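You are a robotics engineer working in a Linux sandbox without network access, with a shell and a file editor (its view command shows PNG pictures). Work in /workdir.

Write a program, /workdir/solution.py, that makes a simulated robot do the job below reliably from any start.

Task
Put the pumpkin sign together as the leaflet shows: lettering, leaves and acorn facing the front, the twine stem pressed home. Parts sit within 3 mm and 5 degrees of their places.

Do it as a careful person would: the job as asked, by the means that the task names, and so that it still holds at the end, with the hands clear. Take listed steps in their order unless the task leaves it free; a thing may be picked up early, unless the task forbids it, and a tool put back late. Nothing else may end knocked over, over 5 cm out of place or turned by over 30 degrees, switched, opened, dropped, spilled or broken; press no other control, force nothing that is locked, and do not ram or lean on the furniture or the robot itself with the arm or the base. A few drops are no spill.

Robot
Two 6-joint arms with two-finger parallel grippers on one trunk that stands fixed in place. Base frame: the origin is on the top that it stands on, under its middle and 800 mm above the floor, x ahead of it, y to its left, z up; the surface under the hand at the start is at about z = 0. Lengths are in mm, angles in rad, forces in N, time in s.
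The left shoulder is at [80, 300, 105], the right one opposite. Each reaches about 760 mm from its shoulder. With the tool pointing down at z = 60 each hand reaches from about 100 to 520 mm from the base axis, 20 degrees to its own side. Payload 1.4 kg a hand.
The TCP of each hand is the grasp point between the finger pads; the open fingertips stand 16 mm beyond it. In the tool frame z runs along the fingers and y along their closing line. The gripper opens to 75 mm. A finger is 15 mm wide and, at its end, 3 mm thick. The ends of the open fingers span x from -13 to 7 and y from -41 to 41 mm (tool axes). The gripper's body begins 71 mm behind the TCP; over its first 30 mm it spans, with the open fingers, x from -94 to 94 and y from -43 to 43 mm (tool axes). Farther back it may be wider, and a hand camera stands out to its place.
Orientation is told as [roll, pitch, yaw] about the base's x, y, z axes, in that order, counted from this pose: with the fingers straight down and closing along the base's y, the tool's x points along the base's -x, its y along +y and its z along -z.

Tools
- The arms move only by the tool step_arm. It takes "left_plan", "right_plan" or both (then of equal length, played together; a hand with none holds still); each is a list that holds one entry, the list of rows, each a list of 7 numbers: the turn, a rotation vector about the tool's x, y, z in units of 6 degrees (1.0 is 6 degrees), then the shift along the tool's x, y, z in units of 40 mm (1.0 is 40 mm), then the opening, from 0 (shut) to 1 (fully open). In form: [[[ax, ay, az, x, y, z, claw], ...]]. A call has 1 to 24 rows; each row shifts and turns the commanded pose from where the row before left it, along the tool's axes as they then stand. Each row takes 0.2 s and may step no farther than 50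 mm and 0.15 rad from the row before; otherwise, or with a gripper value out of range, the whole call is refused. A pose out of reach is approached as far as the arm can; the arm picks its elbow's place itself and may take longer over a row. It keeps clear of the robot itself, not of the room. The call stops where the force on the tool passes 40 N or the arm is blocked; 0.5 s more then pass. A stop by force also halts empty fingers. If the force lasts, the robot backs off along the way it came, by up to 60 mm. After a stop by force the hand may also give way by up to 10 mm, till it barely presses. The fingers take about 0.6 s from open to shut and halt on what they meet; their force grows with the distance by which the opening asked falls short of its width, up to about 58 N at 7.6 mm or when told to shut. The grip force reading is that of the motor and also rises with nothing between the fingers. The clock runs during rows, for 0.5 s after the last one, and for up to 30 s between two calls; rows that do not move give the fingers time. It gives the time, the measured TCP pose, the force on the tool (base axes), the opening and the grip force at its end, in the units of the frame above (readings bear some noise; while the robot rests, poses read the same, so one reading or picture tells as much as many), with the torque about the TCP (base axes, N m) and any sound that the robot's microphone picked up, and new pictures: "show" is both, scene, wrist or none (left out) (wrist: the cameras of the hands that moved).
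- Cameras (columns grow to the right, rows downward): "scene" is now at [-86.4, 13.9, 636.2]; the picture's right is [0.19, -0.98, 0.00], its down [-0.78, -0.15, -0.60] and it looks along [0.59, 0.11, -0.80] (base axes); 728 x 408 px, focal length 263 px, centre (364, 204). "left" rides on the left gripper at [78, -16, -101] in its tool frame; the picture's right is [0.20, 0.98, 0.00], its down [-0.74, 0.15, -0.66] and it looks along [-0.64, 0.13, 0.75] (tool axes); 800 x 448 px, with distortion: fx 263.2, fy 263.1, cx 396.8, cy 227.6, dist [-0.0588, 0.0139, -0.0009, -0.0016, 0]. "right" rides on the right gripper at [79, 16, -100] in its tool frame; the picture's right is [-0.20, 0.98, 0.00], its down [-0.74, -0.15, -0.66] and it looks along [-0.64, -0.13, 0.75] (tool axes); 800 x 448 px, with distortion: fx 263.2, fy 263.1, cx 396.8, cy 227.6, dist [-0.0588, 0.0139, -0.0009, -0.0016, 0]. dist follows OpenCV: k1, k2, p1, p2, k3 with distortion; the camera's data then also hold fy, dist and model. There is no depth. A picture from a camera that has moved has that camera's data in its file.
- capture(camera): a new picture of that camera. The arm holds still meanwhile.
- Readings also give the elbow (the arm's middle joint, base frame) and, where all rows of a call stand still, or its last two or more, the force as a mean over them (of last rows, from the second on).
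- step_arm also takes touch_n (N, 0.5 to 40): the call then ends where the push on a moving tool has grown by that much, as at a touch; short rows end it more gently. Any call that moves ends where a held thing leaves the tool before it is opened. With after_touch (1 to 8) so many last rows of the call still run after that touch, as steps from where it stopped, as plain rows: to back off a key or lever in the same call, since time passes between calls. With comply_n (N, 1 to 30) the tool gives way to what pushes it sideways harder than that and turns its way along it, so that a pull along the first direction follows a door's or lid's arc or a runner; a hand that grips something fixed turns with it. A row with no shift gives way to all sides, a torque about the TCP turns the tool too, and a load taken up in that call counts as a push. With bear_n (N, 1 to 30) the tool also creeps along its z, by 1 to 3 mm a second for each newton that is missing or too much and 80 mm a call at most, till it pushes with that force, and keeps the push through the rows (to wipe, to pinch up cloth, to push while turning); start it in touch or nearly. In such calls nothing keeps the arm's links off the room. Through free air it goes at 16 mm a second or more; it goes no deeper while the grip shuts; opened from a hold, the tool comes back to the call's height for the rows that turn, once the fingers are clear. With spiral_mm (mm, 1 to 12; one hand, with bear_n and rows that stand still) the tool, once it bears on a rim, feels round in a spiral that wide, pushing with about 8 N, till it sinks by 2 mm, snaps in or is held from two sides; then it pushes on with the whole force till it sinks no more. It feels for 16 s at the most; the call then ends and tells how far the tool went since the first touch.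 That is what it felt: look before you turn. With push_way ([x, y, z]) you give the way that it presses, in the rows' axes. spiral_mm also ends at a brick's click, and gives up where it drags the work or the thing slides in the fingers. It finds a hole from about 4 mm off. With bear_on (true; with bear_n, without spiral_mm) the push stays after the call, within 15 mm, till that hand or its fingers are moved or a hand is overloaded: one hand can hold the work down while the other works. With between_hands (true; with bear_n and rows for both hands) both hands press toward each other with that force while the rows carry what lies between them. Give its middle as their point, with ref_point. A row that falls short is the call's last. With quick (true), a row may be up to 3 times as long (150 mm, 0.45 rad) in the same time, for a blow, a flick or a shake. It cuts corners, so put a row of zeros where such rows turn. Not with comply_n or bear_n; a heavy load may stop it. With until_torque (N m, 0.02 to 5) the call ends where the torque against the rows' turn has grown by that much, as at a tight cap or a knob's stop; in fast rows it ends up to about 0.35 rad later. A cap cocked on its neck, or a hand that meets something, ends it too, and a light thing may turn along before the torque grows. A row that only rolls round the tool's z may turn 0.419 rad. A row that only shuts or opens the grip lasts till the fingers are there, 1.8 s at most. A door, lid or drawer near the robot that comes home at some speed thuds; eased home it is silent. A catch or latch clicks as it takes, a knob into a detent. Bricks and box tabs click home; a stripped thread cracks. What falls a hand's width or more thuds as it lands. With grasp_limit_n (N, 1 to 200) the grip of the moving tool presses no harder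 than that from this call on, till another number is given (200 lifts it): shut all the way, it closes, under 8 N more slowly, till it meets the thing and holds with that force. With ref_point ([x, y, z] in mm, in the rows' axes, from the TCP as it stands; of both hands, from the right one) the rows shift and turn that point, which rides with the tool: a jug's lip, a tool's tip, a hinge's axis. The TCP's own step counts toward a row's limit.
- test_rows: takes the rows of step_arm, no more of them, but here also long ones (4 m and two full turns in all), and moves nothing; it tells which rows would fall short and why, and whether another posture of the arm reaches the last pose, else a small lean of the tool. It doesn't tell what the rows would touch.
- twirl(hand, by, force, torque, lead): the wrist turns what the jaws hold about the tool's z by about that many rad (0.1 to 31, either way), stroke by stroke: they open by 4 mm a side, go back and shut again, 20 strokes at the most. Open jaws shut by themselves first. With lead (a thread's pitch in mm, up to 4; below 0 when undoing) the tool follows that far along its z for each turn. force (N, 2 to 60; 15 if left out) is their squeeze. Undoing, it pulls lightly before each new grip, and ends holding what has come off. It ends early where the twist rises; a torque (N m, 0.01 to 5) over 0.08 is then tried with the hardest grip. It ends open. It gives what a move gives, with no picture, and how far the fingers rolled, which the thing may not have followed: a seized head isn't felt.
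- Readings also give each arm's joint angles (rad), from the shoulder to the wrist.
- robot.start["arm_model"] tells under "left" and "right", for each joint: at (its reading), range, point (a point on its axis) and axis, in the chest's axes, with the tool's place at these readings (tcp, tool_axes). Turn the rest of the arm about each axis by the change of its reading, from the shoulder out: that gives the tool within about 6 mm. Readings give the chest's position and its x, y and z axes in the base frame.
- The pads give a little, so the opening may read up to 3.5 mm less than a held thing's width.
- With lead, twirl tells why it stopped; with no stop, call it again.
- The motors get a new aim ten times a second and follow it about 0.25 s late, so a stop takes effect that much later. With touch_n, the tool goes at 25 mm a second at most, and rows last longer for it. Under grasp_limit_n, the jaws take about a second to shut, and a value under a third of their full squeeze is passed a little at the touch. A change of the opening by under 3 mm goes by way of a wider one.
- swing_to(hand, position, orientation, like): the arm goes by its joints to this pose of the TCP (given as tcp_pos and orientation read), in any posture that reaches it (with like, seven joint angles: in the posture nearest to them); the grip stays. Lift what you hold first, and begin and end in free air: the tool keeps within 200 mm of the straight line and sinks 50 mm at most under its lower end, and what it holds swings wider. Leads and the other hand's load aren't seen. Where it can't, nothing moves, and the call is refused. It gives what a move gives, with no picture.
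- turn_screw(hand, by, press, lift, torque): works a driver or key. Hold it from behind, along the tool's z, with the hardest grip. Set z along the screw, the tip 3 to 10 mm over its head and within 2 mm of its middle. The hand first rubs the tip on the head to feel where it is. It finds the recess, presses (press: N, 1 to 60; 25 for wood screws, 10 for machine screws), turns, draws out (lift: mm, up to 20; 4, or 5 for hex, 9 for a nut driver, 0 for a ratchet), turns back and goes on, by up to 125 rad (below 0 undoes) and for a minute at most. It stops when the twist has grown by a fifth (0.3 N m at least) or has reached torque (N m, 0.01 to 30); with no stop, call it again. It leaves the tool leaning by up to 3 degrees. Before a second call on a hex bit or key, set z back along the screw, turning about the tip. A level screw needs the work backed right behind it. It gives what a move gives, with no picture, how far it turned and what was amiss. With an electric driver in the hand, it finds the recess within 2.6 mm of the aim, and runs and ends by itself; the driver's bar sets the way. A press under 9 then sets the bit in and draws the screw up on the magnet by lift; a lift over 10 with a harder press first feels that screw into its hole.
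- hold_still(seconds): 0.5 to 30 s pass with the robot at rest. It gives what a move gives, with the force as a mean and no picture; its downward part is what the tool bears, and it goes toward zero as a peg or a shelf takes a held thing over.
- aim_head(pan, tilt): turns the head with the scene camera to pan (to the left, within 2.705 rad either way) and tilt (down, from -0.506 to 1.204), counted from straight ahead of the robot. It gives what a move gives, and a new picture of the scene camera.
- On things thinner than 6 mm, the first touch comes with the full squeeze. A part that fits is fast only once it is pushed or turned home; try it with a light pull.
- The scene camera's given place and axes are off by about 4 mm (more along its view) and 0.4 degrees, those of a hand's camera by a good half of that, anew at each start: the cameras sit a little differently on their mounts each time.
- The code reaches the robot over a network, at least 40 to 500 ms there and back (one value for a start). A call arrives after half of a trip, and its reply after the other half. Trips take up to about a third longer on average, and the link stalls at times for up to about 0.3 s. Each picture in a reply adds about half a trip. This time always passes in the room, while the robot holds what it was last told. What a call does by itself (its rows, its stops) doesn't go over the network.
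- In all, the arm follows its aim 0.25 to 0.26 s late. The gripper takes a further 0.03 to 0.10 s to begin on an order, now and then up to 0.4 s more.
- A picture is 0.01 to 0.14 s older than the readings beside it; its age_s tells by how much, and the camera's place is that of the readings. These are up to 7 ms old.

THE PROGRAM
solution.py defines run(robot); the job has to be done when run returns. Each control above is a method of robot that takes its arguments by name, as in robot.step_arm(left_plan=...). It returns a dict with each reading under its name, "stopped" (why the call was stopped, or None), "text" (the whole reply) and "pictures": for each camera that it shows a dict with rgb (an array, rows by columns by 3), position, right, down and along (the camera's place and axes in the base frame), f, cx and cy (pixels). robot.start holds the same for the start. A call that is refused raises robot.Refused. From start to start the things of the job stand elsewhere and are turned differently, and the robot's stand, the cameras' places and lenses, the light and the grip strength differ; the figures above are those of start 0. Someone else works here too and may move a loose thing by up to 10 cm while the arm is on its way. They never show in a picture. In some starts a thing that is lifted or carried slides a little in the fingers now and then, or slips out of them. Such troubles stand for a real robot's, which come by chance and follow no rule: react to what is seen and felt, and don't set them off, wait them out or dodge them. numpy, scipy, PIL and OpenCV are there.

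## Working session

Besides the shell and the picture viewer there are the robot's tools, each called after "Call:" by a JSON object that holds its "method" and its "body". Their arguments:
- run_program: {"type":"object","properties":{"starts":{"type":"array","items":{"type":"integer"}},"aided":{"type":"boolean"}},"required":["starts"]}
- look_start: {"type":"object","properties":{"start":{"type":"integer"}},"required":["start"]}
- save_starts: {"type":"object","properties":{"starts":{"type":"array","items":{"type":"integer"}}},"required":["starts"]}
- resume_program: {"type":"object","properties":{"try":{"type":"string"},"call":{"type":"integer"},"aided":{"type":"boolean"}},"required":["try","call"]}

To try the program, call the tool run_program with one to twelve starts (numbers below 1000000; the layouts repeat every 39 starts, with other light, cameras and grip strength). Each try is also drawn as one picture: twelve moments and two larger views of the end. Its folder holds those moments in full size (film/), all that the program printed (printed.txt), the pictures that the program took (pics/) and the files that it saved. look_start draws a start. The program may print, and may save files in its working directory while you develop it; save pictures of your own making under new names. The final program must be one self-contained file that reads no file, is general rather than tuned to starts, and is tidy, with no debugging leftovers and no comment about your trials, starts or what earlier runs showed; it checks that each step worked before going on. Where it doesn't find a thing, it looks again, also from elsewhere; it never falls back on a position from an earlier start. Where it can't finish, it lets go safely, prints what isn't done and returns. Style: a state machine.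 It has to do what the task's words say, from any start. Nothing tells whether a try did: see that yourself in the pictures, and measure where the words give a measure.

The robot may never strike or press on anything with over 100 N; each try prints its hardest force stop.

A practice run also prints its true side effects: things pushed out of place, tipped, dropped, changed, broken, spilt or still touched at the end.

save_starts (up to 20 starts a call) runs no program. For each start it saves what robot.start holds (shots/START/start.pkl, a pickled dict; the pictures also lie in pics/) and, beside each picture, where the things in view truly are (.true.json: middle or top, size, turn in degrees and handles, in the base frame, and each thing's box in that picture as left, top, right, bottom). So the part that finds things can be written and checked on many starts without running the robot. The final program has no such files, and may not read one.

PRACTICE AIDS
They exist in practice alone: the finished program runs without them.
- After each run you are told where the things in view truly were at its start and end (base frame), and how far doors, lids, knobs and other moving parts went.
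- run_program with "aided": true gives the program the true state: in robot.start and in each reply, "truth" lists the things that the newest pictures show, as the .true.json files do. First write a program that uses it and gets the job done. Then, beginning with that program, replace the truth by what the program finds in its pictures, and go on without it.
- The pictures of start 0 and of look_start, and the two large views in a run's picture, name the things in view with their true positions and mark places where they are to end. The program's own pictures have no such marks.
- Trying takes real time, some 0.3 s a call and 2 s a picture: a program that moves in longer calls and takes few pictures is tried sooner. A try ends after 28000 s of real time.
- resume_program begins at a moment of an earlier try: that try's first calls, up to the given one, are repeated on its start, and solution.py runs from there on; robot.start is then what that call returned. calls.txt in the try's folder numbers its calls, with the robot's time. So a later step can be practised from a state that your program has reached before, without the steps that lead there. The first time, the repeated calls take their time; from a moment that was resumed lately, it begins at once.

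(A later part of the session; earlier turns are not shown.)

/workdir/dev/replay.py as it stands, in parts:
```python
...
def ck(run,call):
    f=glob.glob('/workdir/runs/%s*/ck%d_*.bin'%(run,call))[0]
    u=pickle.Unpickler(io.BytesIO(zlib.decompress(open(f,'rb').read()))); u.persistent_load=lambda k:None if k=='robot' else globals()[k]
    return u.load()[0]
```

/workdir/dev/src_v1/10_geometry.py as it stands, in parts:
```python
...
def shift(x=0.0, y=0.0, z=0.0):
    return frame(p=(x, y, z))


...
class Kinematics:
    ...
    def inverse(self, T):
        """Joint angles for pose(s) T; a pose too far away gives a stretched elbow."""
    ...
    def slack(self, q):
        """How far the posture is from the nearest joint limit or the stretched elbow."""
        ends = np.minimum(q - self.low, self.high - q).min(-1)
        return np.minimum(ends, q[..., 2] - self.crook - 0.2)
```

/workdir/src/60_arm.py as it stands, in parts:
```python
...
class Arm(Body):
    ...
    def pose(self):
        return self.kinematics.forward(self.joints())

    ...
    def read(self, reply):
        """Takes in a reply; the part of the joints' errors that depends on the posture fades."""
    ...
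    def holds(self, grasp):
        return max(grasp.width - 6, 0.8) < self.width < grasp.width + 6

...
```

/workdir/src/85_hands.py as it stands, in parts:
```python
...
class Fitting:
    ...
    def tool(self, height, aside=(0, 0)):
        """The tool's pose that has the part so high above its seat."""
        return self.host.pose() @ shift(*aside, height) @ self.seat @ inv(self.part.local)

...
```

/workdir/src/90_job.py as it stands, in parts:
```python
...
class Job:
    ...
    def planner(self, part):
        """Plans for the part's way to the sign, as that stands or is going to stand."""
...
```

```bash
cd /workdir && cat src/90*.py dev/tail.py dev/build.sh dev/replay.py dev/ed.py dev/r3.py dev/t7.py
```

```text
# ---------------------------------------------------------------- the job

SHAPES = {"tray": TRAY, "foot": FOOT, "rest": REST, "board": BOARD, "leaf spray": LEAF_SPRAY,
          "acorn spray": ACORN_SPRAY, "stem": STEM, "leaflet": LEAFLET}
ORDER = "foot", "board", "stem", "acorn spray", "leaf spray"
FACING_FRONT = -math.pi / 2
MOST_TROUBLES = 6


class Job:
    """The state machine. Each state does one step and returns the next state."""

    def __init__(self, robot):
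        belief = Belief()
        self.arms = [Arm(robot, belief, name) for name in ("left", "right")]
        self.things = {name: Thing(belief, name, shape) for name, shape in SHAPES.items()}
        self.room = Room(self.arms, self.things, np.random.default_rng(0))
        self.eyes = Eyes(robot, belief, self.room)
        self.hands = Hands(self.room, self.eyes)
        self.parts = [self.things[name] for name in ORDER]
        self.foot, self.board = self.parts[:2]
        self.site, self.part, self.stopover, self.reviewed = None, None, None, False
        self.detours, self.adjustments = Counter(), Counter()

    def run(self, first=None):
        state, troubles = first or self.wake, 0
        while state:
            checkpoint(self, state)
            try:
                state = state()
            except Trouble as trouble:
                print(trouble)
                log("TROUBLE", trouble)
                troubles += 1
                state = self.recover if troubles < MOST_TROUBLES else self.give_up if troubles < MOST_TROUBLES + 3 else None
        left = [part.name for part in self.parts if not self.in_place(part)]
        print("Not in place: " + ", ".join(left) if left else "The sign is put together.")

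    # ------------------------------------------------------------ where the parts belong

    def host(self, part):
        return self.foot if part is self.board else self.board

    def seats(self, part):
        """The part's poses on its host that are right."""
        if part is self.board:
            return [shift(z=FOOT_TOP - TAB) @ turned(2, math.pi * (self.foot.pose()[0, 1] < 0))]
        turns = np.arange(12) * math.pi / 6 if part.name == "stem" else [0]
        return [shift(*HOLES[part.name]) @ turned(2, turn) for turn in turns]

    def planner(self, part):
        """Plans for the part's way to the sign, as that stands or is going to stand."""
        if part is self.foot:
            return Planner(self.room, part, [self.site, self.site @ turned(2, math.pi)])
        host, scene = self.host(part), {}
        if host is self.board and host.parent is not self.foot:
            scene = {self.foot: self.site, self.board: self.site @ shift(z=FOOT_TOP - TAB)}
        return Planner(self.room, part, [scene.get(host, host.pose()) @ seat for seat in self.seats(part)], scene)

    def in_place(self, part):
        if not part.known or isinstance(part.parent, Arm) or self.site is None:
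            return False
        if part is self.foot:
            T = inv(self.site) @ part.pose()
            return self.board.parent is part or (np.linalg.norm(T[:2, 3]) < 14 and abs(T[1, 0]) < 0.12)
        if part.parent is not self.host(part):
            return False
        T = inv(self.seats(part)[0]) @ part.local
        turn = angle_between(T[:3, 2], Z) if part.name == "stem" else np.linalg.norm(rotvec(T[:3, :3]))
        log("   misfit", part.name, T[:3, 3], math.degrees(turn))
        return np.linalg.norm(T[:3, 3]) < 2.3 and turn < math.radians(4)

    def in_the_way(self, part):
        """Whether a trimming lies on the site, or the sign there would put it out of reach."""
        if part.parent or self.board.parent is self.foot or self.detours[part] >= 3:
            return False
        gap = box_gaps(carry(part.pose(), part.shape.dots), self.site @ FOOT.boxes, FOOT.halves).min()
        return gap < 12 or (gap < 160 and not self.planner(part).best_pick(part.pose(), 1.2))

    def locate(self, part):
        """Makes sure where the part is; the board may stand in either slot."""
        if part.known and self.eyes.confirm(part):
            return
        hint, part.known = part.middle(), False
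        for host in (self.things["rest"], self.foot) if part is self.board else ():
            part.play = sigmas((1, 0.5, 0.5), (0.04, 0.01, 0.01))
            part.restart(self.seats(part)[0] if host is self.foot else shift(z=REST_TOP - TAB), part.play, host)
            part.known = True
            if self.eyes.confirm(part):
                return
            part.known = False
        if part.name not in TRIMMINGS or not self.eyes.inspect(part, hint * (1, 1, 0) + 20 * Z):
            self.eyes.find([part], [hint])

    # ------------------------------------------------------------ the states

    def wake(self):
        self.eyes.aim_head()
        for arm in self.arms:
            arm.follow(arm.way_up() + [STOWED * (arm.side, 1, 1, 1, 1, 1)])
            self.eyes.look(arm).check_fingers()
            arm.grip(0)
        return self.survey

    def survey(self):
        """Finds everything, and a site between the arms where both can work on the sign."""
        self.eyes.find([self.things[name] for name in ("foot", "tray", "rest", "leaflet")])
        self.locate(self.board)
        trimmings = [self.things[name] for name in TRIMMINGS]
        self.eyes.find(trimmings)
        sites = upright(np.arange(130, 400, 10), 0, 0, np.full(27, FACING_FRONT))
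        dots = carry(sites, FOOT.dots)
        fixed, loose = (box_gaps(dots, *self.room.boxes((self.foot, *others))).min(1) for others in (trimmings, ()))
        self.site = sites[np.argmax(np.minimum(fixed, 25) + np.clip(loose, 0, 25) / 5 - np.abs(sites[:, 0, 3] - 260) / 20)]
        log("site", self.site[:3, 3])
        return self.choose

    def choose(self):
        """Takes the parts in the leaflet's order, once nothing lies in the way."""
        if self.site is None:
            return self.survey if self.eyes.head else self.wake
        if any(arm.load for arm in self.arms):
            return self.deliver
        self.stopover = None
        for part in self.parts:
            if not part.known:
                self.locate(part)
        self.part = next((part for part in self.parts[2:] if self.in_the_way(part)), None)
        if self.part:
            return self.move_aside
        self.part = next((part for part in self.parts if not self.in_place(part) and self.adjustments[part] < 3), None)
        if self.part is None:
            return self.finish if self.reviewed else self.review
        self.reviewed = False
        return self.adjust if self.part is not self.foot and self.part.parent is self.host(self.part) else self.fetch

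    def grab(self, arm, grasp):
        if self.eyes.last_hand is not arm:
            self.eyes.visit(self.part.middle(), 220, FROM_ABOVE, (self.part, self.part.parent), [arm])
        self.hands.grab(arm, self.part, grasp)

    def fetch(self):
        part = self.part
        self.locate(part)
        pick = self.planner(part).best_pick(part.pose())
        log("pick", pick and (pick[0], pick[1].name, pick[2].width))
        if part.name in TRIMMINGS and self.detours[part] < 3 and (pick is None or pick[0] < 1.5 - 0.5 * self.detours[part]):
            return self.move_aside
        if pick is None:
            raise Trouble(f"there is no way to pick up the {part.name}")
        self.grab(*pick[1:])
        self.hands.lift(pick[1])
        self.eyes.look(pick[1])
        return self.deliver

    def move_aside(self):
        """Turns a trimming in its hole or lays it elsewhere, so that it can be had; or else its neighbour."""
        part = self.part
        self.detours[part] += 1
        self.locate(part)
        T, planner = part.pose(), self.planner(part)
        stands = T[2, 2] > 0.98 and T[2, 3] > PEG
        places = T @ turned(2, np.outer((0.5, 0.9, 1.2, 1.5), (1, -1)).ravel()) if stands else self.room.parkings(part, [T], self.site)
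        detour = planner.detour(Planner(self.room, part, [T]).picking(T), places, planner)
        log("detour", detour and (detour[0].name, detour[1].width, detour[2][:3, 3]))
        if detour is None:
            near = [other for other in self.parts[2:] if other is not part and other.parent is None
                    and np.linalg.norm(other.middle() - part.middle()) < 110 and self.detours[other] < 3]
            self.part = near[0] if near else part
            return self.move_aside if near else self.choose
        arm, grasp, place = detour
        self.grab(arm, grasp)
        if stands:
            self.hands.twist(arm, place)
            return self.choose
        self.stopover = place
        self.hands.lift(arm)
        return self.deliver

    def deliver(self):
        """Takes the held part one step on: to its place, to the other hand or to a stopover."""
        part, arm = self.part, self.part.parent
        if self.stopover is not None:
            self.hands.set_down(arm, self.stopover)
            return self.choose
        planner, held = self.planner(part), arm.grasp._replace(pose=inv(part.local))
        merits = np.maximum(planner.placing(arm, [held]), planner.placing(arm, [arm.grasp]) - 1)[:, 0]
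        log("deliver", merits.max())
        for _, grasp, T in planner.meetings(arm, held, max(0.9, merits.max() + HANDOVER)) if part is not self.foot else ():
            if self.room.route(arm, arm.kinematics.inverse(T @ held.pose)):
                self.hands.hand_over(arm, grasp, T)
                return self.deliver
        if merits.max() == NEVER:
            self.put_away(arm)
            raise Trouble(f"the {part.name} cannot be put in place as it is held")
        if part is self.foot:
            self.hands.set_down(arm, planner.goals[merits.argmax()])
            return self.choose
        fitting = Fitting(self.hands, arm, self.host(part), self.seats(part)[merits.argmax()])
        fitting.insert()
        fitting.press()
        return self.choose

    def put_away(self, arm):
        """Frees the hand: the board goes back to its rest, another part to an open place on the table."""
        part = arm.load
        if part is self.board:
            fitting = Fitting(self.hands, arm, self.things["rest"], shift(z=REST_TOP - TAB))
            fitting.insert()
            fitting.press()
            return
        places = self.room.parkings(part, HABITS[part.name].stances, self.site)
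        places = places[arm.kinematics.slack(arm.kinematics.inverse(places @ inv(part.local))) > 0.15][:60]
        merits = Planner(self.room, part, [part.pose()]).merits
        ratings = [merits(arm, T, [arm.grasp])[0] for T in places]
        if max(ratings, default=NEVER) == NEVER:
            raise Trouble(f"there is no place to lay the {part.name}")
        self.hands.set_down(arm, places[np.argmax(ratings)])

    def adjust(self):
        """Takes hold again of a part that is in its hole but does not sit right, and presses it home."""
        part = self.part
        self.locate(part)
        if self.in_place(part) or part.parent is not self.host(part):
            return self.choose
        self.adjustments[part] += 1
        planner = Planner(self.room, part, [part.pose()])
        hand, k = ranked(planner.picking(part.pose())[:, :len(planner.holds)])[0:1][0]
        seat = min(self.seats(part), key=lambda seat: abs(wrap(yaw_of(seat) - yaw_of(part.local))))
        self.grab(self.arms[hand], planner.holds[k])
        fitting = Fitting(self.hands, self.arms[hand], self.host(part), seat)
        fitting.post_watcher()
        fitting.press()
        return self.choose

    def review(self):
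        """Looks the finished sign over."""
        for part in self.parts[1:]:
            part.loosen(part.play / 4)
            self.locate(part)
        self.reviewed = True
        return self.choose

    def recover(self):
        for arm in self.arms:
            self.hands.disengage(arm)
        return self.choose

    def give_up(self):
        for arm in self.arms:
            self.hands.disengage(arm)
            if arm.load:
                self.put_away(arm)
        return self.finish

    def finish(self):
        for arm in self.arms:
            self.eyes.stow(arm)


def run(robot):
    Job(robot).run()


# ================= dev only
import pickle, time, traceback, io, base64, zlib, sys
np.set_printoptions(suppress=True,linewidth=190,precision=2)
T0=time.time(); CLOCK=[0,0]; LOGF=[]; SPENT={}
def log(*a):
    if not LOGF: LOGF.append(open('log.txt','w'))
    print('%4d %3d'%tuple(CLOCK),*[round(float(x),2) if isinstance(x,(float,np.floating)) else x for x in a],file=LOGF[0],flush=True)
class Log:
    def __init__(s,r): s.r=r; s.start=r.start; s.Refused=r.Refused; s.pic=None; s.calls=[]
    def __getattr__(s,n):
        f=getattr(s.r,n)
        def g(**k):
            t0=time.time(); CLOCK[0]+=1; r=f(**k); SPENT[n]=SPENT.get(n,0)+time.time()-t0; CLOCK[1]=r.get('t',CLOCK[1]); s.last=r
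            if n=='capture': s.pic=r['pictures'][k['camera']]
            else: s.calls.append((CLOCK[0],n,k,{a:b for a,b in r.items() if a not in('pictures','truth')}))
            if r.get('stopped') or r.get('heard') or 'out of reach' in r.get('text',''): log('!!',r.get('stopped'),r.get('heard'),'out of reach' in r.get('text',''))
            return r
        return g
_look=Eyes.look; LOOKS=[]
def look(self,arm=None,*args,**kw):
    before={t:t.seen_from(arm)[0] for t in self.things.values() if t.known}
    v=_look(self,arm,*args,**kw); n=len(LOOKS)
    state=dict(cov=self.belief.cov.astype('f4'),cam=v.camera.name,wood=v.camera.wood,camlocal=v.camera.local,things={k:(t.known,t.parent and t.parent.name,t.local,t.play) for k,t in self.things.items()},arms=[(a.angles,a.offsets,a.stance,a.width) for a in self.room.arms],pic={k:x for k,x in self.robot.pic.items() if k!='rgb'},jpg=cv2.imencode('.png',self.robot.pic['rgb'])[1],call=CLOCK[0])
    LOOKS.append(state)
    log('   look',n,v.camera.name,' '.join('%s:%.2f/%.2f/%.1f'%(t.name[:5].strip(),s.support,s.rating/s.length,np.linalg.norm(carry(before[t],t.shape.middle)-carry(t.seen_from(arm)[0],t.shape.middle))) for t,s in v.seen.items() if t in before),'MISSED '+','.join(t.name for t in v.missed) if v.missed else '')
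    return v
Eyes.look=look
class Keeper(pickle.Pickler):
    def persistent_id(s,o):
        if isinstance(o,Log): return 'robot'
        if isinstance(o,type) and globals().get(o.__name__) is o: return o.__name__
        if isinstance(o,Mesh): return next(k for k,v in globals().items() if v is o)
def checkpoint(job,state):
    log('STATE',state.__name__,job.part and job.part.name)
    f=io.BytesIO(); Keeper(f).dump((job,state.__name__,list(CLOCK))); open('ck%d_%s.bin'%(CLOCK[0],state.__name__),'wb').write(zlib.compress(f.getvalue()))
def run(robot):
    robot=Log(robot); first=()
    if 'RESUME' in globals():
        u=pickle.Unpickler(io.BytesIO(zlib.decompress(base64.b64decode(RESUME)))); u.persistent_load=lambda k:robot if k=='robot' else globals()[k]
        job,name,CLOCK[:]=u.load(); first=(getattr(job,name),); robot.start=None
    else: job=Job(robot)
    try: job.run(*first)
    except Exception: traceback.print_exc(file=sys.stdout); log(traceback.format_exc())
    finally:
        pickle.dump((robot.start,LOOKS,robot.calls),open('looks.pkl','wb')); print('real %.0f cpu %.0f'%(time.time()-T0,time.process_time()),{k:round(v) for k,v in SPENT.items()})
cd /workdir; cat src/*.py dev/tail.py > solution.py
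if [ -n "$1" ]; then f=$(ls runs/$1*/ck$2_*.bin | head -1); echo $f; echo "RESUME='$(base64 -w0 $f)'" >> solution.py; fi
python -c "import solution"
exec(open('/workdir/dev/common.py').read())
import re
def log(*a): os.environ.get("V") and print(*a)
def checkpoint(*a): pass
class Fake:
    Refused=Exception
    def __init__(s,start): s.start=start
_C={}
def looks(run):
    d=glob.glob('/workdir/runs/%s*'%run); assert len(d)==1,d
    if d[0] not in _C:
        _C.clear(); s,L,c=pickle.load(open(d[0]+'/looks.pkl','rb'))
        if s is None: s=pickle.load(open(sorted(glob.glob('/workdir/runs/*_start%s/looks.pkl'%re.search(r'start(\d+)',d[0])[1]),key=lambda f:(pickle.load(open(f,'rb'))[0] is None,f))[0],'rb'))[0]
        _C[d[0]]=s,L,c
    return _C[d[0]]
def restore(run,n,state=None):
    start,L,calls=looks(run); s=L[n]; job=Job(Fake(start)); B=job.eyes.belief
    pic=dict(s['pic'],rgb=cv2.imdecode(s['jpg'],1)); st=L[state] if state is not None else s
    while len(B.cov)<len(s['cov']): job.eyes.head=Camera(B,'scene',pic if s['cam']=='scene' else start['pictures']['scene'])
    B.cov=s['cov'].astype(float); B.cov+=np.eye(len(B.cov))*1e-9
    for a,(an,of,sn,w) in zip(job.arms,s['arms']): a.angles,a.offsets,a.stance,a.width=an,of,sn,w
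    by={a.name:a for a in job.arms}|job.things
    for k,(kn,p,loc,play) in st['things'].items():
        t=job.things[k]; t.known,t.parent,t.local,t.play=kn,by.get(p),loc,play
        if isinstance(t.parent,Arm): t.parent.load=t
    cam=job.eyes.head if s['cam']=='scene' else job.eyes.hands[by[s['cam']]]
    cam.local=s['camlocal']; view=View(cam,pic,job.room); cam.wood=s['wood']; cam.note_wood=lambda x:None; view=View(cam,pic,job.room)
    return job,view,pic['rgb']
import io,zlib
def ck(run,call):
    f=glob.glob('/workdir/runs/%s*/ck%d_*.bin'%(run,call))[0]
    u=pickle.Unpickler(io.BytesIO(zlib.decompress(open(f,'rb').read()))); u.persistent_load=lambda k:None if k=='robot' else globals()[k]
    return u.load()[0]
def sub(f,a,b,n=1):
    import glob
    f=glob.glob('/workdir/src/%s*'%f)[0] if f[0].isdigit() else f
    s=open(f).read(); assert s.count(a)>=1,(f,a); assert n==0 or s.count(a)==1,('many',f,a); open(f,'w').write(s.replace(a,b))
exec(open('/workdir/dev/replay.py').read()); exec(open('/workdir/dev/harness.py').read()); exec(open('/workdir/dev/data.py').read()); exec(open('/workdir/dev/lay.py').read())
job=Job(type("F",(),dict(start=pickle.load(open('/workdir/shots/0/start.pkl','rb'))))); R=job.room; TH=R.things
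for a in job.arms: a.angles=STOWED*(a.side,1,1,1,1,1)
ST={73:resting((-0.64, 0.71, 0.3), 9),66:resting((0.34, 0.85, 0.41), 11),99:resting((0, -1, -0.16), 9.7)}; ST[63]=ST[66]; ST[37]=ST[73]
def setup(n):
    T=layout(n); P=truth_poses(T.values())
    if 'rest' not in P or 'tray' not in P: return
    P['board']=P['rest']@shift(z=7); P['leaf spray']=P['tray']@shift(-10,-60,25)
    for k,S in(('acorn spray',None),('twine stem',shift(z=11.6)@turned(0,1.635))):
        t=T[k]
        if t['tilt']<10: continue
        S=ST[t['tilt']] if S is None else S; S=turned(2,math.radians(t['yaw'])-yaw_of(S))@S; sh=TH[NAMES[k]].shape
        P[NAMES[k]]=frame(p=(np.array(t['centre'])-carry(S,sh.middle))*(1,1,0))@S
    P.setdefault('leaflet',upright(450,0,3,-1.57)@turned(0,-LEAFLET_LEAN))
    for k,t in TH.items(): t.restart(P[k],sigmas(1,.01)); t.known=True
    return P
if __name__=='__main__':
  for n in map(int,sys.argv[1:]):
    P=setup(n)
    if not P: continue
    t0=time.time(); S=[]
    for x in range(130,400,10):
        F=upright(x,0,0,-math.pi/2); d=carry(F,FOOT.dots); S.append((min(box_gaps(d,*R.boxes((TH['foot'],TH['acorn spray']))).min(),25)-abs(x-260)/20,x,F))
    g,x,F=max(S,key=lambda s:s[0]); row='%d x%d g%.0f'%(n,x,g+abs(x-260)/20); B=F@shift(z=12)
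    def G(name): return {'foot':[F,F@turned(2,math.pi)],'board':[B]}.get(name) or [B@shift(*HOLES[name])@turned(2,a) for a in(np.arange(12)*math.pi/6 if name=='stem' else [0])]
    def det(name,then):
        t=TH[name]; T=t.pose(); PL=Planner(R,t,G(name))
        d=PL.detour(PL.picking(T),T@turned(2,np.radians([s*a for a in(30,50,70,90) for s in(1,-1)])) if T[2,2]>.99 else R.parkings(t,[T],F),then or PL)
        if d: t.restart(d[2],sigmas(1,.01))
        return ' D%s(%d %d %d)'%(d[0].name[0],*d[2][:2,3],np.degrees(rotvec(d[2][:3,:3]@T[:3,:3].T)[2])) if d else ' D-'
    for name in('acorn spray','stem'):
        t=TH[name]; PL=Planner(R,t,G(name),{TH['foot']:F,TH['board']:B}); pk=PL.best_pick(t.pose(),1.2)
        if not pk or box_gaps(carry(t.pose(),t.shape.dots),F@FOOT.boxes,FOOT.halves).min()<12: row+=' | early '+name[:2]+det(name,PL)
    for k,name in enumerate(('foot','board','stem','acorn spray','leaf spray')):
        t=TH[name]; PL=Planner(R,t,G(name)); pk=PL.best_pick(t.pose()); row+=' | %s'%name[:2]; T=t.pose()
        if (not pk or pk[0]<1.5) and name in TRIMMINGS:
            row+=' (%.1f)'%(pk[0] if pk else 0)+det(name,None); pk=PL.best_pick(t.pose())
        if pk:
            m,arm,g=pk; row+=' %s%.1f'%(arm.name[0],m)+('' if PL.placing(arm,[g]).max()>1 else '>')
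        else: row+=' NONE'
        t.restart(G(name)[0],sigmas(1,.01))
    print(row,'%.0fs'%(time.time()-t0),flush=True)
exec(open('/workdir/dev/replay.py').read())
for m,r in LEAF_SPRAY.lofts[2:]: print(np.array(r[1]).round(0).astype(int).tolist())
for c in (505,531,535,564):
    job=ck('016_start0',c); p=job.things['leaf spray']; T=p.pose(); PL=job.planner(p); M=PL.picking(T); pk=PL.best_pick(T)
    print(c,T[:3,3],np.degrees(yaw_of(T)),'pick',M[:,:len(PL.holds)].max(1),'placeable',[(v>0.6).sum() for v in PL.placeable.values()],pk and pk[0])
job=ck('016_start0',505); p=job.things['leaf spray']; T=p.pose(); PL=job.planner(p); M=PL.picking(T)
for a in np.arange(-1.8,1.9,.3):
    G=T@turned(2,a); both=np.minimum(M,PL.picking(G)); pk=PL.best_pick(G); print('%.1f'%a,both.max(1),pk and (round(pk[0],2),pk[1].name,pk[2].width))
arm=job.arms[1]
for k,g in enumerate(PL.holds):
    if PL.placeable[arm][k]>.6: print(k,round(PL.placeable[arm][k],1),round(g.cost,2),g.pose[:3,2].round(2),g.pose[:3,0].round(1),g.pose[:3,3].round(),arm.kinematics.inverse(T@g.pose).round(2))
```

```bash
cd /workdir && ls runs | tr '\n' ' '; grep -l -i "spiral" runs/*/calls.txt dev/*.py 2>/dev/null; grep -l -i "bear_n" runs/*/calls.txt dev/*.py 2>/dev/null; head -c 600 runs/016_start0/calls.txt; du -sh runs; df -h . | tail -1
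```

```text
002_start1 004_start0 005_start0 006_start0 007_start0 008_start0 009_start0 009_start5 010_start19 010_start4 011_start1 011_start11 011_start20 011_start26 011_start27 011_start33 011_start35 011_start6 011_start8 011_start9 012_start0 013_start0 014_start0 015_start0 015_start12 015_start26 016_start0 016_start12 016_start26 016_start4 1 1.3 s aim_head
2 5.8 s step_arm
3 7.0 s hold_still
4 7.2 s capture
5 9.5 s step_arm
6 14.0 s step_arm
7 15.1 s hold_still
8 15.3 s capture
9 17.6 s step_arm
10 18.7 s hold_still
11 18.9 s capture
12 25.0 s step_arm
13 26.2 s hold_still
14 26.4 s capture
15 30.5 s step_arm
16 31.7 s hold_still
17 31.9 s capture
18 52.4 s step_arm
19 53.6 s hold_still
20 53.8 s capture
21 60.3 s step_arm
22 61.5 s hold_still
23 61.6 s capture
24 71.8 s step_arm
25 73.0 s hold_still
26 73.2 s capture
27 79.4 s step_arm
28 80.5 s hold_still
29 80.8 s capture
30 87.4 s step_arm
31 88.6 s hold_still
32 88.7 s capt2.0G	runs
/dev/vda        252G  3.5G   78G   5% /
```

```bash
cd /workdir && for r in 4 26; do echo == $r; grep -E "STATE|down|feel|push| in |!!|   at" runs/016_start$r/log.txt | cut -c1-110 | awk '/STATE deliver (board|stem|acorn|leaf)/{p=1} p' | head -90; done
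```

```text
== 4
  97 196 STATE deliver acorn spray
 106 214 set down [ 2.59  0.44  1.4  -0.   -0.    0.01] [-0.8 -1.2  7.5]
 112 220 STATE choose acorn spray
 112 220 STATE fetch foot
 137 263 STATE deliver foot
 145 279 set down [-2.46 -1.8   0.17 -0.01  0.01  0.  ] [ 2.4 -5.7  7.6]
 151 284 STATE choose foot
 151 284 STATE fetch board
 181 330 STATE deliver board
 191 345    at [-4.14  0.31 40.4 ] [-0.44 -1.04  0.05] [2.2 1.4 0.1]
 195 350    at [-0.36  0.1  29.18] [-0.02 -0.25 -0.03] [ 3.   1.6 -0.4]
 203 357    at [ 0.4   0.08 22.24] [-0.02 -0.03  0.02] [ 1.   0.9 -1.2]
 204 359   down 0 [ 1.84 -0.06 18.96] [ 0.5  0.1 -3.5]
 205 360   down 3 [ 1.4  -0.27 16.28] [-1.3  0.2 -3.9]
 206 361   down 6 [ 1.81 -0.74 13.87] [ 4.5  2.2 -0.1]
 207 362   down 9 [ 1.53 -0.56 11.58] [1.3 1.1 0.1]
 210 363    at [-40.83   6.87   1.47] [ -2.97 -16.35  -3.61] [-1.1  1.  -1.3]
 211 367   in 9.0 [-18.89   5.35  -7.14] [2.9 0.3 0.5]
 212 367   in 6.0 [-17.43   5.28  -7.31] [-0.4 -1.1 -1.6]
 213 368   in 3.0 [-16.21   5.03  -8.11] [-0.4 -2.7  4.7]
 216 370    at [-30.47   6.53 -10.24] [-2.78 -8.96 -2.47] [-0.3 -4.9  2.5]
 218 374   push 4 [-12.53   6.71 -10.86] [ 3.1 -1.3  7.1]
 221 375    at [-16.2    4.39  -9.65] [-1.88 -3.49 -1.72] [ 3.2 -1.8  7.5]
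 222 378   push 8 [-10.96   5.45 -12.01] [2.1 0.6 9.8]
 225 379    at [-15.06   3.37 -10.51] [-1.67 -3.84 -2.02] [ 1.1 -1.1  9.8]
 232 386    at [ 0.06 -0.51  0.88] [-0.37 -0.19  0.91] [ 0.2  1.7 -2.1]
 232 386 STATE choose board
 232 386 STATE fetch stem
 261 438 STATE deliver stem
 269 451    at [-0.58 -2.49 38.85] [ 0.67  0.34 -0.03] [ 1.5 -1.4  1.6]
 275 458    at [-1.42 -3.13 25.42] [0.43 0.57 0.28] [-2.5  1.  -2. ]
 283 465    at [-0.14 -0.22 22.54] [ 0.02 -0.16  0.03] [-2.2  0.8 -2.3]
 284 467   down 0 [ 1.45 -0.11 19.51] [ 4.  -1.1  3.9]
 285 468   down 3 [ 0.54  0.66 17.22] [ 1.  -0.4  2.6]
 286 469   down 6 [ 0.28 -0.28 16.29] [1.7 0.3 2. ]
 287 470   down 9 [ 0.19  0.69 11.23] [-0.5  0.3  2.1]
 290 471    at [ 0.2  -0.05 11.  ] [ 0.09 -0.33  0.15] [-0.7  0.3  1.7]
 291 473   in 7.0 [0.53 0.77 7.65] [-1.7 -1.   2. ]
 292 474   in 4.0 [-0.23 -0.13  3.38] [ 3.8 -0.2  1.4]
 295 475    at [-0.14 -0.16  3.09] [-0.27  0.06 -0.03] [ 2.7 -1.4  2.6]
 297 479 !! None snap False
 297 479   push 3 [-1.32  0.45 -0.25] [ 0.9 -1.2  5. ]
 300 480    at [-2.02  0.29  0.45] [ 1.51 -0.05  0.17] [ 0.2 -0.4  4.8]
 301 483   push 7 [-1.95 -0.3  -0.19] [ 2.2 -2.9  9.9]
 304 484    at [-0.73  0.39  0.55] [ 0.04 -0.41  0.73] [ 1.6 -1.5  8.9]
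 311 491    at [-0.39  0.77  0.48] [-0.14 -0.1   0.7 ] [-3.3 -0.1 -1.6]
 311 491 STATE choose stem
 311 491 STATE fetch acorn spray
 341 542 STATE deliver acorn spray
 371 599 STATE deliver acorn spray
 382 620    at [ 1.08 -1.28 38.94] [-0.38  0.01  0.4 ] [-0.5 -0.5 -0.2]
 386 625    at [ 0.99 -0.06 28.76] [-0.1   0.11  0.23] [ 2.1 -1.   3. ]
 395 633    at [-0.03  0.04 20.01] [ 0.23  0.19 -0.01] [ 0.8  1.4 -0.2]
 396 635   down 0 [ 0.33  0.63 18.3 ] [ 1.2 -0.6  3.2]
 397 636   down 3 [-0.05  0.77 16.38] [2.3 0.2 1.6]
 398 637   down 6 [ 0.25  0.34 11.61] [ 2.1 -0.2  2.1]
 399 638   down 9 [-0.29  0.85  8.71] [ 1.7 -0.7  2.5]
 402 639    at [-0.38 -0.78  7.87] [-0.51  0.86  0.32] [ 1.8 -1.3  2.2]
 403 642   in 7.0 [-0.54  0.27  6.21] [ 0.7 -2.4  1.6]
 404 643   in 4.0 [-0.35  0.3   2.73] [ 1.  -0.1  2.2]
 407 644    at [0.26 0.11 3.15] [-0.17 -0.45  1.59] [2.  0.  3.2]
 409 648   push 3 [-0.95 -0.17 -0.69] [-0.2  0.9  3.4]
 412 649    at [-0.6  -0.38 -0.08] [ 0.02  0.27 -0.26] [ 2.3 -1.1  4.8]
 413 653   push 7 [-1.74 -0.62 -0.95] [2.3 1.1 9.4]
 416 654    at [-0.61 -0.61 -0.26] [ 0.19  0.06 -0.23] [ 1.1 -0.2  9.2]
 417 658   push 12 [-1.92 -2.17 -2.05] [-1.2  1.3 10.9]
 420 659    at [-0.42 -0.46 -0.25] [ 0.22 -0.22  0.21] [-1.   1.   9.1]
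 421 662   push 18 [-1.01 -3.36 -4.42] [ 0.9  0.9 17. ]
 424 663    at [-0.35 -0.69 -0.25] [-0.09 -0.29 -0.1 ] [ 1.1  0.5 17. ]
 431 672    at [-0.2   0.04  0.15] [0.15 0.08 0.25] [-3.3 -2.1 -3.1]
 431 672 STATE choose acorn spray
 431 672 STATE fetch leaf spray
 437 690 STATE move_aside leaf spray
 466 727 STATE choose leaf spray
 466 727 STATE fetch leaf spray
 492 761 STATE deliver leaf spray
 505 783    at [ 1.35  1.9  38.5 ] [-0.72 -0.05 -0.36] [ 0.  -0.6 -0.3]
 511 789    at [ 0.43  0.93 31.02] [ 0.52  0.24 -0.09] [ 3.3 -0.5  1.1]
 520 797    at [ 0.2  -0.26 19.89] [-0.25 -0.12  0.11] [ 1.  -0.9  1. ]
 521 800   down 0 [ 0.59  0.39 19.56] [ 0.4 -0.5  1.1]
 522 801   down 3 [-0.72  1.33 16.49] [ 1.1 -0.9  0.6]
 523 802   down 6 [ 0.04  0.68 12.79] [ 2.9 -0.3  3.5]
 524 803   down 9 [0.05 0.47 8.93] [2.6 0.5 2.7]
 527 804    at [ 0.54 -1.36  7.96] [-2.02 -0.42  0.18] [3.3 0.1 2. ]
 528 807   in 7.0 [ 0.02 -0.51  7.45] [ 6.1 -1.6  4.3]
 529 807   in 4.0 [ 0.09 -0.41  5.02] [ 2.6 -0.6  1.8]
 532 809    at [ 0.75 -0.36  4.8 ] [-0.08  0.07 -0.04] [ 2.5 -0.5  2.1]
 534 812   push 3 [ 1.62  0.6  -1.1 ] [ 3.2 -1.   6. ]
 537 813    at [ 0.98 -0.33 -0.24] [-0.53 -0.08 -0.01] [ 2.3 -0.6  5. ]
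 538 817   push 7 [ 2.1   0.36 -1.9 ] [ 2.1 -0.4  8.9]
== 26
  65 151 STATE deliver acorn spray
  72 164 set down [-1.06  0.18 -0.01  0.    0.   -0.  ] [-2.5 -2.7  1.5]
  78 169 STATE choose acorn spray
  78 169 STATE fetch foot
 103 211 STATE deliver foot
 110 223 set down [ 2.01 -0.31  1.07  0.01 -0.   -0.  ] [ 1.4 -1.1  6. ]
 116 229 STATE choose foot
 116 229 STATE fetch board
 148 279 STATE deliver board
 161 304    at [-2.84  1.36 44.59] [ 1.2   1.31 -0.39] [ 0.2  1.2 -1.1]
 166 311    at [ 0.94 -1.11 30.15] [-0.05 -0.04  0.08] [-1.8 -0.1 -3. ]
 175 319    at [ 0.23 -0.21 22.8 ] [-0.09 -0.21  0.11] [-1.8  0.5 -3.9]
 176 323   down 0 [-1.83  1.23 22.74] [4.2 2.3 0.3]
 177 324   down 3 [-1.43  1.49 19.23] [-1.9 -0.3  3.9]
 178 325   down 6 [-1.59  1.23 19.45] [ 1.9 -0.9  3.9]
 179 325   down 9 [-2.02  1.06 19.12] [ 1.2 -2.   5.5]
 180 326   feel [0. 1.] [-1.39  1.39 18.78] [-4.  -2.7  1.6]
 181 327   feel [ 0. -1.] [-2.41  0.12 19.28] [4.3 0.8 3.6]
 182 328   feel [1. 0.] [-1.42  1.51 18.65] [-3.7 -2.6 -0.4]
 183 329   feel [-1.  0.] [-2.7  -0.37 18.31] [-0.1 -5.4  2.5]
 184 330   feel [1.  1.6] [-1.71  1.02 18.34] [-3.6 -3.4  1.4]
 185 331   feel [-1.  -1.6] [-2.87 -0.78 18.67] [ 2.7 -4.7  3.2]
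 186 332   feel [-1.   1.6] [-1.93  0.73 18.34] [-6.  -5.4 -1. ]
 187 332   feel [ 1.  -1.6] [-0.92  1.21 18.15] [ 2.3  1.9 -1. ]
 190 334    at [ 0.22  1.79 17.65] [ 0.76  0.51 -0.08] [3.9 0.9 1.3]
 195 338    at [ 0.58 -0.13 23.12] [-0.21 -0.19 -0.14] [-1.9 -1.9 -4.3]
 196 341   down 0 [-0.93  1.55 24.26] [6.4 1.4 2.1]
 197 342   down 3 [-0.27  0.59 20.53] [-1.1 -1.3 -1.6]
 198 343   down 6 [-0.51  1.73 15.79] [1.  0.2 0.4]
 199 344   down 9 [-0.92  1.46 15.  ] [ 3.4  1.7 -1.6]
 200 345   feel [0. 1.] [ 0.2   2.97 12.87] [-2.8 -0.4 -1.2]
 203 346    at [ 2.05  1.84 11.53] [-0.06 -1.07 -0.11] [-0.6  1.1  0. ]
 204 349   in 9.0 [ 1.27  2.14 11.64] [3.9 3.9 0.7]
 205 349   in 6.0 [1.82 1.56 6.22] [0.4 0.2 1. ]
 206 350   in 3.0 [1.61 1.78 4.56] [ 1.7  0.8 -1.2]
 209 352    at [-0.17  0.49  5.1 ] [0.19 1.02 0.12] [1.7 0.4 0.3]
 211 355   push 4 [ 1.27 -2.91 -0.92] [ 2.6 -0.7  8.6]
 214 357    at [ 1.66 -1.45 -0.32] [-0.23 -0.52 -0.06] [2.3 0.5 8.7]
 215 359   push 8 [ 3.2  -0.69 -0.72] [-0.8  1.7  6.5]
 218 360    at [ 3.99 -0.49 -0.46] [-0.29 -1.2  -0.19] [1.3 1.3 9.1]
 225 368    at [ 0.7  -0.01  0.85] [-0.26  0.23 -0.04] [ 0.4  1.1 -2.1]
 225 368 STATE choose board
 225 368 STATE fetch stem
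 249 403 STATE deliver stem
 277 440 STATE deliver stem
 288 462    at [-1.25  0.26 43.03] [-0.18  0.13 -1.37] [ 1.9 -0.2  0.1]
 292 466    at [ 1.42  0.12 29.15] [ 0.06  0.24 -0.57] [ 3.7 -1.4  2.1]
 299 473    at [-0.57  0.17 21.16] [-0.19  0.05 -0.43] [-1.5  1.3 -1.6]
 300 475   down 0 [ 0.15 -0.03 18.69] [ 2.2 -1.5  1.8]
 301 476   down 3 [-0.68  0.62 15.39] [ 2.9 -3.3  2.7]
 302 477   down 6 [ 0.55  0.08 10.3 ] [-1.5  1.4  0.2]
 303 478   down 9 [-0.03  0.46 10.1 ] [ 3.3 -1.2  2.3]
 306 479    at [-0.84 -0.78  9.49] [ 0.58 -1.08 -0.53] [ 2.1 -2.1  2.6]
 307 481   in 7.0 [ 0.3  -0.68  6.42] [ 4.7 -3.1  5.2]
 308 482   in 4.0 [-0.39  0.68  0.83] [-3.2  1.1 -1.3]
 311 483    at [-0.46 -1.03  1.35] [ 1.18 -0.39  0.01] [-0.5  0.4 -0.8]
 313 487 !! None snap False
 313 487   push 3 [-0.53 -1.26 -0.63] [-1.1  0.3  2.6]
 316 488    at [-0.47 -0.39  0.46] [ 0.1   0.05 -0.31] [-0.1 -0.4  5. ]
 317 491   push 7 [-0.46 -2.21 -0.76] [0.2 0.8 7.6]
 320 492    at [-0.49 -0.9   0.56] [ 0.61 -0.31 -0.58] [0.5 1.3 9.3]
 327 500    at [-0.33  0.49  0.34] [ 0.17 -0.27 -2.35] [-1.2 -0.9 -1.9]
 327 500 STATE choose stem
 327 500 STATE fetch acorn spray
 353 538 STATE deliver acorn spray
 385 592 STATE deliver acorn spray
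 397 616    at [ 2.41  2.32 40.87] [-1.27 -0.8   1.19] [-1.3  0.6 -1.9]
 402 622    at [ 1.49 -0.42 29.62] [ 0.03 -0.69  0.09] [-3.6 -0.1 -2.2]
 411 630    at [-0.65  1.14 21.11] [ 0.34 -0.08 -0.07] [-1.7 -0.3 -1. ]
 416 635    at [ 0.52  0.2  21.17] [-0.22 -0.16  0.21] [-1.9  0.5 -1.2]
 417 638   down 0 [ 1.41 -1.47 19.13] [ 4.1 -0.6  4.2]
 418 639   down 3 [ 1.38 -1.97 17.27] [3.8 0.3 5.1]
 419 640   down 6 [ 1.49 -0.4  16.84] [0.7 0.5 4.3]
 420 641   down 9 [ 1.42 -0.15 16.45] [-1.   1.7  4.5]
 421 642   feel [0. 1.] [ 1.6  -0.45 16.26] [-0.5  2.3  2.9]
 422 642   feel [ 0. -1.] [ 2.2  -0.92 16.19] [1.8 1.3 4.2]
 423 643   feel [1. 0.] [ 1.92 -1.14  8.96] [-0.2  1.3  2.3]
 426 644    at [ 0.42 -1.02  8.43] [-1.33  0.23  0.83] [0.6 1.2 2.3]
 427 647   in 7.0 [ 0.22 -0.88  7.36] [ 2.6 -0.3  0.2]
 428 648   in 4.0 [-0.02 -0.27  3.66] [2.1 0.2 2.8]
 431 649    at [ 0.31 -1.22  3.3 ] [-0.3   0.13 -0.23] [1.8 0.9 1.8]
 433 653   push 3 [-1.37 -0.53 -1.27] [ 0.3 -0.1  4. ]
 436 655    at [-0.24 -0.29 -0.19] [ 0.14 -0.03  0.03] [-0.8  0.1  3.2]
 437 658   push 7 [-0.55 -0.44 -0.79] [-0.1  0.1  6.2]
 440 659    at [-0.11  0.02 -0.19] [-0.05  0.   -0.1 ] [-0.5  0.7  6.4]
 441 662   push 12 [-1.75 -2.33 -2.43] [-0.3  0.4 11.4]
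 444 663    at [-0.06 -0.1  -0.17] [-0.14 -0.26  0.13] [ 0.   0.5 11.7]
 445 667   push 18 [-0.61 -2.62 -3.88] [ 1.3  0.3 14.5]
 448 668    at [ 0.01 -0.09 -0.31] [ 0.13 -0.57 -0.08] [ 1.   1.7 14.7]
 455 678    at [ 0.13 -0.14 -0.15] [-0.14  0.05 -0.02] [-3.2 -2.1 -3. ]
```

```bash
cd /workdir && awk '$1>=195 && $1<=232' runs/016_start4/log.txt | cut -c1-170; cat dev/show.py
```

```text
 195 350    look 43 right board:0.61/0.10/0.2 leafl:0.78/0.52/0.6 
 195 350    at [-0.36  0.1  29.18] [-0.02 -0.25 -0.03] [ 3.   1.6 -0.4]
 200 356       settle 5 0.6 [-0.13  0.29 -0.33]
 202 357    look 44 left foot:0.68/0.02/0.2 
 203 357    look 45 right board:0.68/0.12/0.1 leafl:0.88/0.66/0.5 
 203 357    at [ 0.4   0.08 22.24] [-0.02 -0.03  0.02] [ 1.   0.9 -1.2]
 204 359   down 0 [ 1.84 -0.06 18.96] [ 0.5  0.1 -3.5]
 205 360   down 3 [ 1.4  -0.27 16.28] [-1.3  0.2 -3.9]
 206 361   down 6 [ 1.81 -0.74 13.87] [ 4.5  2.2 -0.1]
 207 362   down 9 [ 1.53 -0.56 11.58] [1.3 1.1 0.1]
 209 363    look 46 left foot:0.76/0.01/0.5 board:0.91/0.26/1.8 
 210 363    look 47 right rest:0.76/0.05/0.2 board:0.71/0.19/22.9 leafl:0.89/0.70/0.2 
 210 363    at [-40.83   6.87   1.47] [ -2.97 -16.35  -3.61] [-1.1  1.  -1.3]
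 211 367   in 9.0 [-18.89   5.35  -7.14] [2.9 0.3 0.5]
 212 367   in 6.0 [-17.43   5.28  -7.31] [-0.4 -1.1 -1.6]
 213 368   in 3.0 [-16.21   5.03  -8.11] [-0.4 -2.7  4.7]
 215 370    look 48 left foot:0.75/-0.00/0.3 
 216 370    look 49 right board:0.73/0.24/6.1 leafl:0.86/0.55/2.0 
 216 370    at [-30.47   6.53 -10.24] [-2.78 -8.96 -2.47] [-0.3 -4.9  2.5]
 218 374   push 4 [-12.53   6.71 -10.86] [ 3.1 -1.3  7.1]
 220 375    look 50 left foot:0.72/0.02/0.3 
 221 375    look 51 right board:0.67/0.22/2.4 leafl:0.82/0.42/1.4 
 221 375    at [-16.2    4.39  -9.65] [-1.88 -3.49 -1.72] [ 3.2 -1.8  7.5]
 222 378   push 8 [-10.96   5.45 -12.01] [2.1 0.6 9.8]
 224 379    look 52 left foot:0.72/0.01/0.3 
 225 379    look 53 right board:0.67/0.21/2.6 leafl:0.83/0.45/1.7 
 225 379    at [-15.06   3.37 -10.51] [-1.67 -3.84 -2.02] [ 1.1 -1.1  9.8]
 231 386    look 54 left foot:0.74/0.03/0.3 board:0.90/0.26/1.5 
 232 386    look 55 right rest:0.89/0.20/2.4 board:0.88/0.18/1.6 leafl:0.94/0.59/2.0 
 232 386    at [ 0.06 -0.51  0.88] [-0.37 -0.19  0.91] [ 0.2  1.7 -2.1]
 232 386 STATE choose board
 232 386    misfit board [-0.06  0.51  0.88] 1.0
 232 386 STATE fetch stem
exec(open('/workdir/dev/replay.py').read())
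run=sys.argv[1]; ims=[]
for a in sys.argv[2:]:
    n,*rest=a.split(':'); job,view,rgb=restore(run,int(n))
    if rest:
        t=[t for k,t in job.things.items() if k.startswith(rest[0])][0]; z=float(rest[1]) if len(rest)>1 else 3
        im=draw(view,rgb,job.things.values(),z,carry(t.pose(),t.shape.middle*(t.name!='stem')*(len(rest)<3)),(800,448))
    else: im=cv2.resize(draw(view,rgb,job.things.values(),2),(800,448),interpolation=cv2.INTER_AREA)
    cv2.putText(im,a,(5,20),0,.6,(255,255,0),2); ims.append(im)
save(grid_(ims,2))
```

```bash
cd /workdir && python dev/show.py 016_start4 45 47 46 48
```

```text
(no output)
```

View /workdir/v/a.jpg

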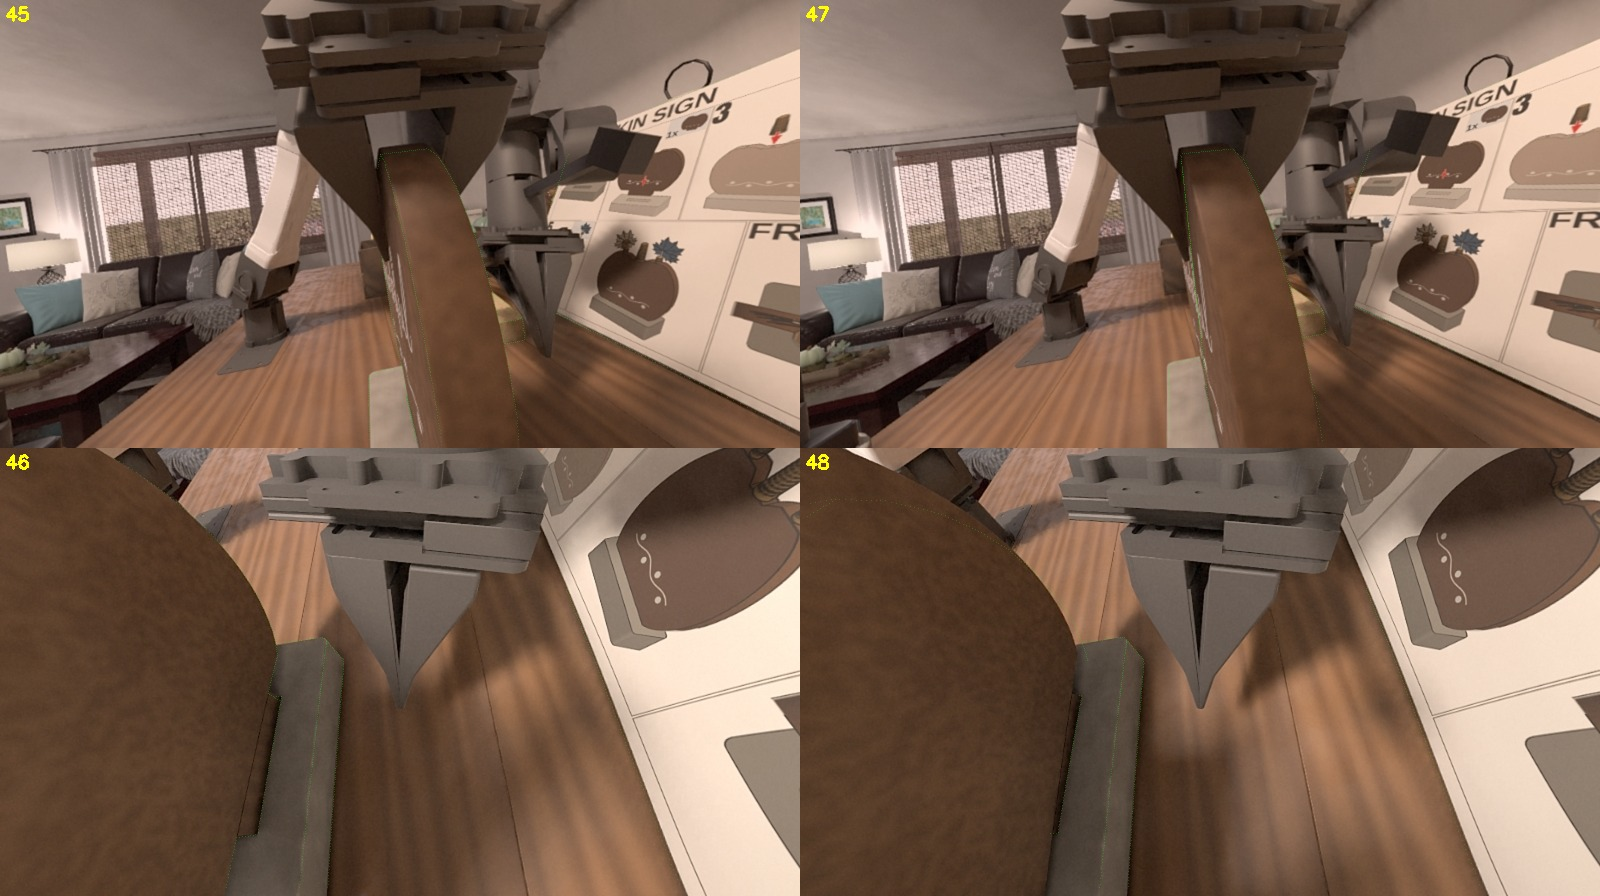

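```bash
cd /workdir && tail -n 2 runs/016*/printed.txt; cat dev/m1.py; cat dev/lay.py; cat > dev/t8.py <<'E'
exec(open('/workdir/dev/replay.py').read())
job=ck('016_start0',505); p=job.things['leaf spray']; T=p.pose(); PL=job.planner(p); arm=job.arms[1]; R=job.room
print(arm.kinematics.low,arm.kinematics.high)
for k in (60,61,72,84,96):
    g=PL.holds[k]; tool=T@g.pose
    q=arm.kinematics.inverse(np.array([tool,tool@shift(z=-22),tool@shift(z=-45),shift(z=27)@tool]))
    gaps=R.gaps(arm,q[:3],g.opening,{p:T},alone=True).min(0)
    print(k,arm.kinematics.slack(q),q[2],gaps.argmin(),gaps.min(),gaps[-30:].min(),PL.placeable[arm][k])
E
python dev/t8.py
```

```text
==> runs/016_start0/printed.txt <==
Not in place: leaf spray
real 1682 cpu 178 {'aim_head': 2, 'step_arm': 948, 'hold_still': 171, 'capture': 357}

==> runs/016_start12/printed.txt <==
Not in place: board, acorn spray, leaf spray
real 1813 cpu 323 {'aim_head': 3, 'step_arm': 992, 'hold_still': 161, 'capture': 306}

==> runs/016_start26/printed.txt <==
The sign is put together.
real 1590 cpu 163 {'aim_head': 3, 'step_arm': 891, 'hold_still': 164, 'capture': 345}

==> runs/016_start4/printed.txt <==
The sign is put together.
real 1541 cpu 158 {'aim_head': 3, 'step_arm': 870, 'hold_still': 156, 'capture': 328}
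# miss / false-accept statistics for following trimmings & held board
exec(open('/workdir/dev/replay.py').read())
rng=np.random.default_rng(1); rows=[]
for spec in sys.argv[1:]:
    run,last=spec.split(':'); L=looks(run)[1]
    for n in range(10,min(int(last),len(L))):
        if L[n]['cam']=='scene': continue
        job,view,rgb=restore(run,n)
        for name in TRIMMINGS:
            t=job.things[name]
            if not t.known or np.linalg.norm(t.middle()-view.camera.pose()[:3,3])>280: continue
            view.attend(t); T,H=t.seen_from(view.camera); m=Marks(view,t.shape,T,4)
            if m.share<.5 or len(m.places)<18: continue
            cov=t.belief.spread(H)+sigmas(.1,.001)+sigmas(.7,.005)
            for wrong in (0,1):
                G=T if not wrong else frame(p=unit(np.r_[rng.normal(size=2),0])*rng.uniform(25,50))@T
                c=cov+t.play*wrong
                s=view.fit(t.shape,view.search(t.shape,G,c)[0],G,c)
                if s: rows.append((run[-2:],n,name,wrong,s.support,s.rating/s.length,s.plausible(),s.convincing(),abs(unit(inv(T)[:3,3]-t.shape.middle)[1])))
pickle.dump(rows,open('/tmp/m1_%s.pkl'%sys.argv[1][:12],'wb'))
for name in TRIMMINGS:
    for lo,hi in((0,.3),(.3,1.1)):
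        r=[x for x in rows if x[2]==name and lo<=x[8]<hi]; g=[x for x in r if not x[3]]; b=[x for x in r if x[3]]
        if g and b: print('%-12s face %.1f'%(name,lo),'true: n',len(g),'missed',sum(not x[6] for x in g),'sup',np.percentile([x[4] for x in g],[5,50]).round(2),'rate',np.percentile([x[5] for x in g],[5,50]).round(2),'| wrong: plaus',sum(x[6] for x in b),'conv',sum(x[7] for x in b),'sup',np.percentile([x[4] for x in b],[50,95]).round(2),'rate',np.percentile([x[5] for x in b],[50,95]).round(2))
print([(x[0],x[1],x[2][:2],round(x[4],2),round(x[5],2)) for x in rows if not x[3] and not x[6]])
def layout(n):
    T={}
    for f in sorted(glob.glob(f'/workdir/shots/{n}/pics/*true.json')):
        j=json.load(open(f)); j=j['things'] if isinstance(j,dict) else j
        for t in j: T[t['name']]=t
    for d in RUNS:
        if d.endswith(f'start{n}'): T.update(pickle.load(open(d+'/shots.pkl','rb'))[2])
    return T
[-2.4   -1.536  0.035 -1.536 -1.536 -2.059] [2.4   2.059 3.054 1.536 1.536 2.059]
60 [0.273 0.163 0.052 0.164] [-0.488 -0.352  2.115  1.484 -0.537 -1.752] 27 5.999969482421875 5.999969482421875 2.2779652906706227
61 [ 0.183  0.063 -0.054  0.071] [-0.71  -0.242  2.131  1.59  -0.679 -2.064] 31 5.212512016296387 5.212512016296387 3.0
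72 [0.236 0.124 0.013 0.125] [-0.6   -0.312  2.119  1.523 -0.57  -1.889] 31 5.1785478591918945 5.1785478591918945 2.4419219812434774
84 [ 0.207  0.095 -0.015  0.094] [-0.699 -0.264  2.128  1.551 -0.593 -2.017] 31 5.0 5.0 2.6094403351986024
96 [ 0.1    0.012 -0.072  0.074] [-0.784 -0.209  2.142  1.567 -0.611 -2.131] 31 5.519400596618652 5.519400596618652 2.7807870984280703
```

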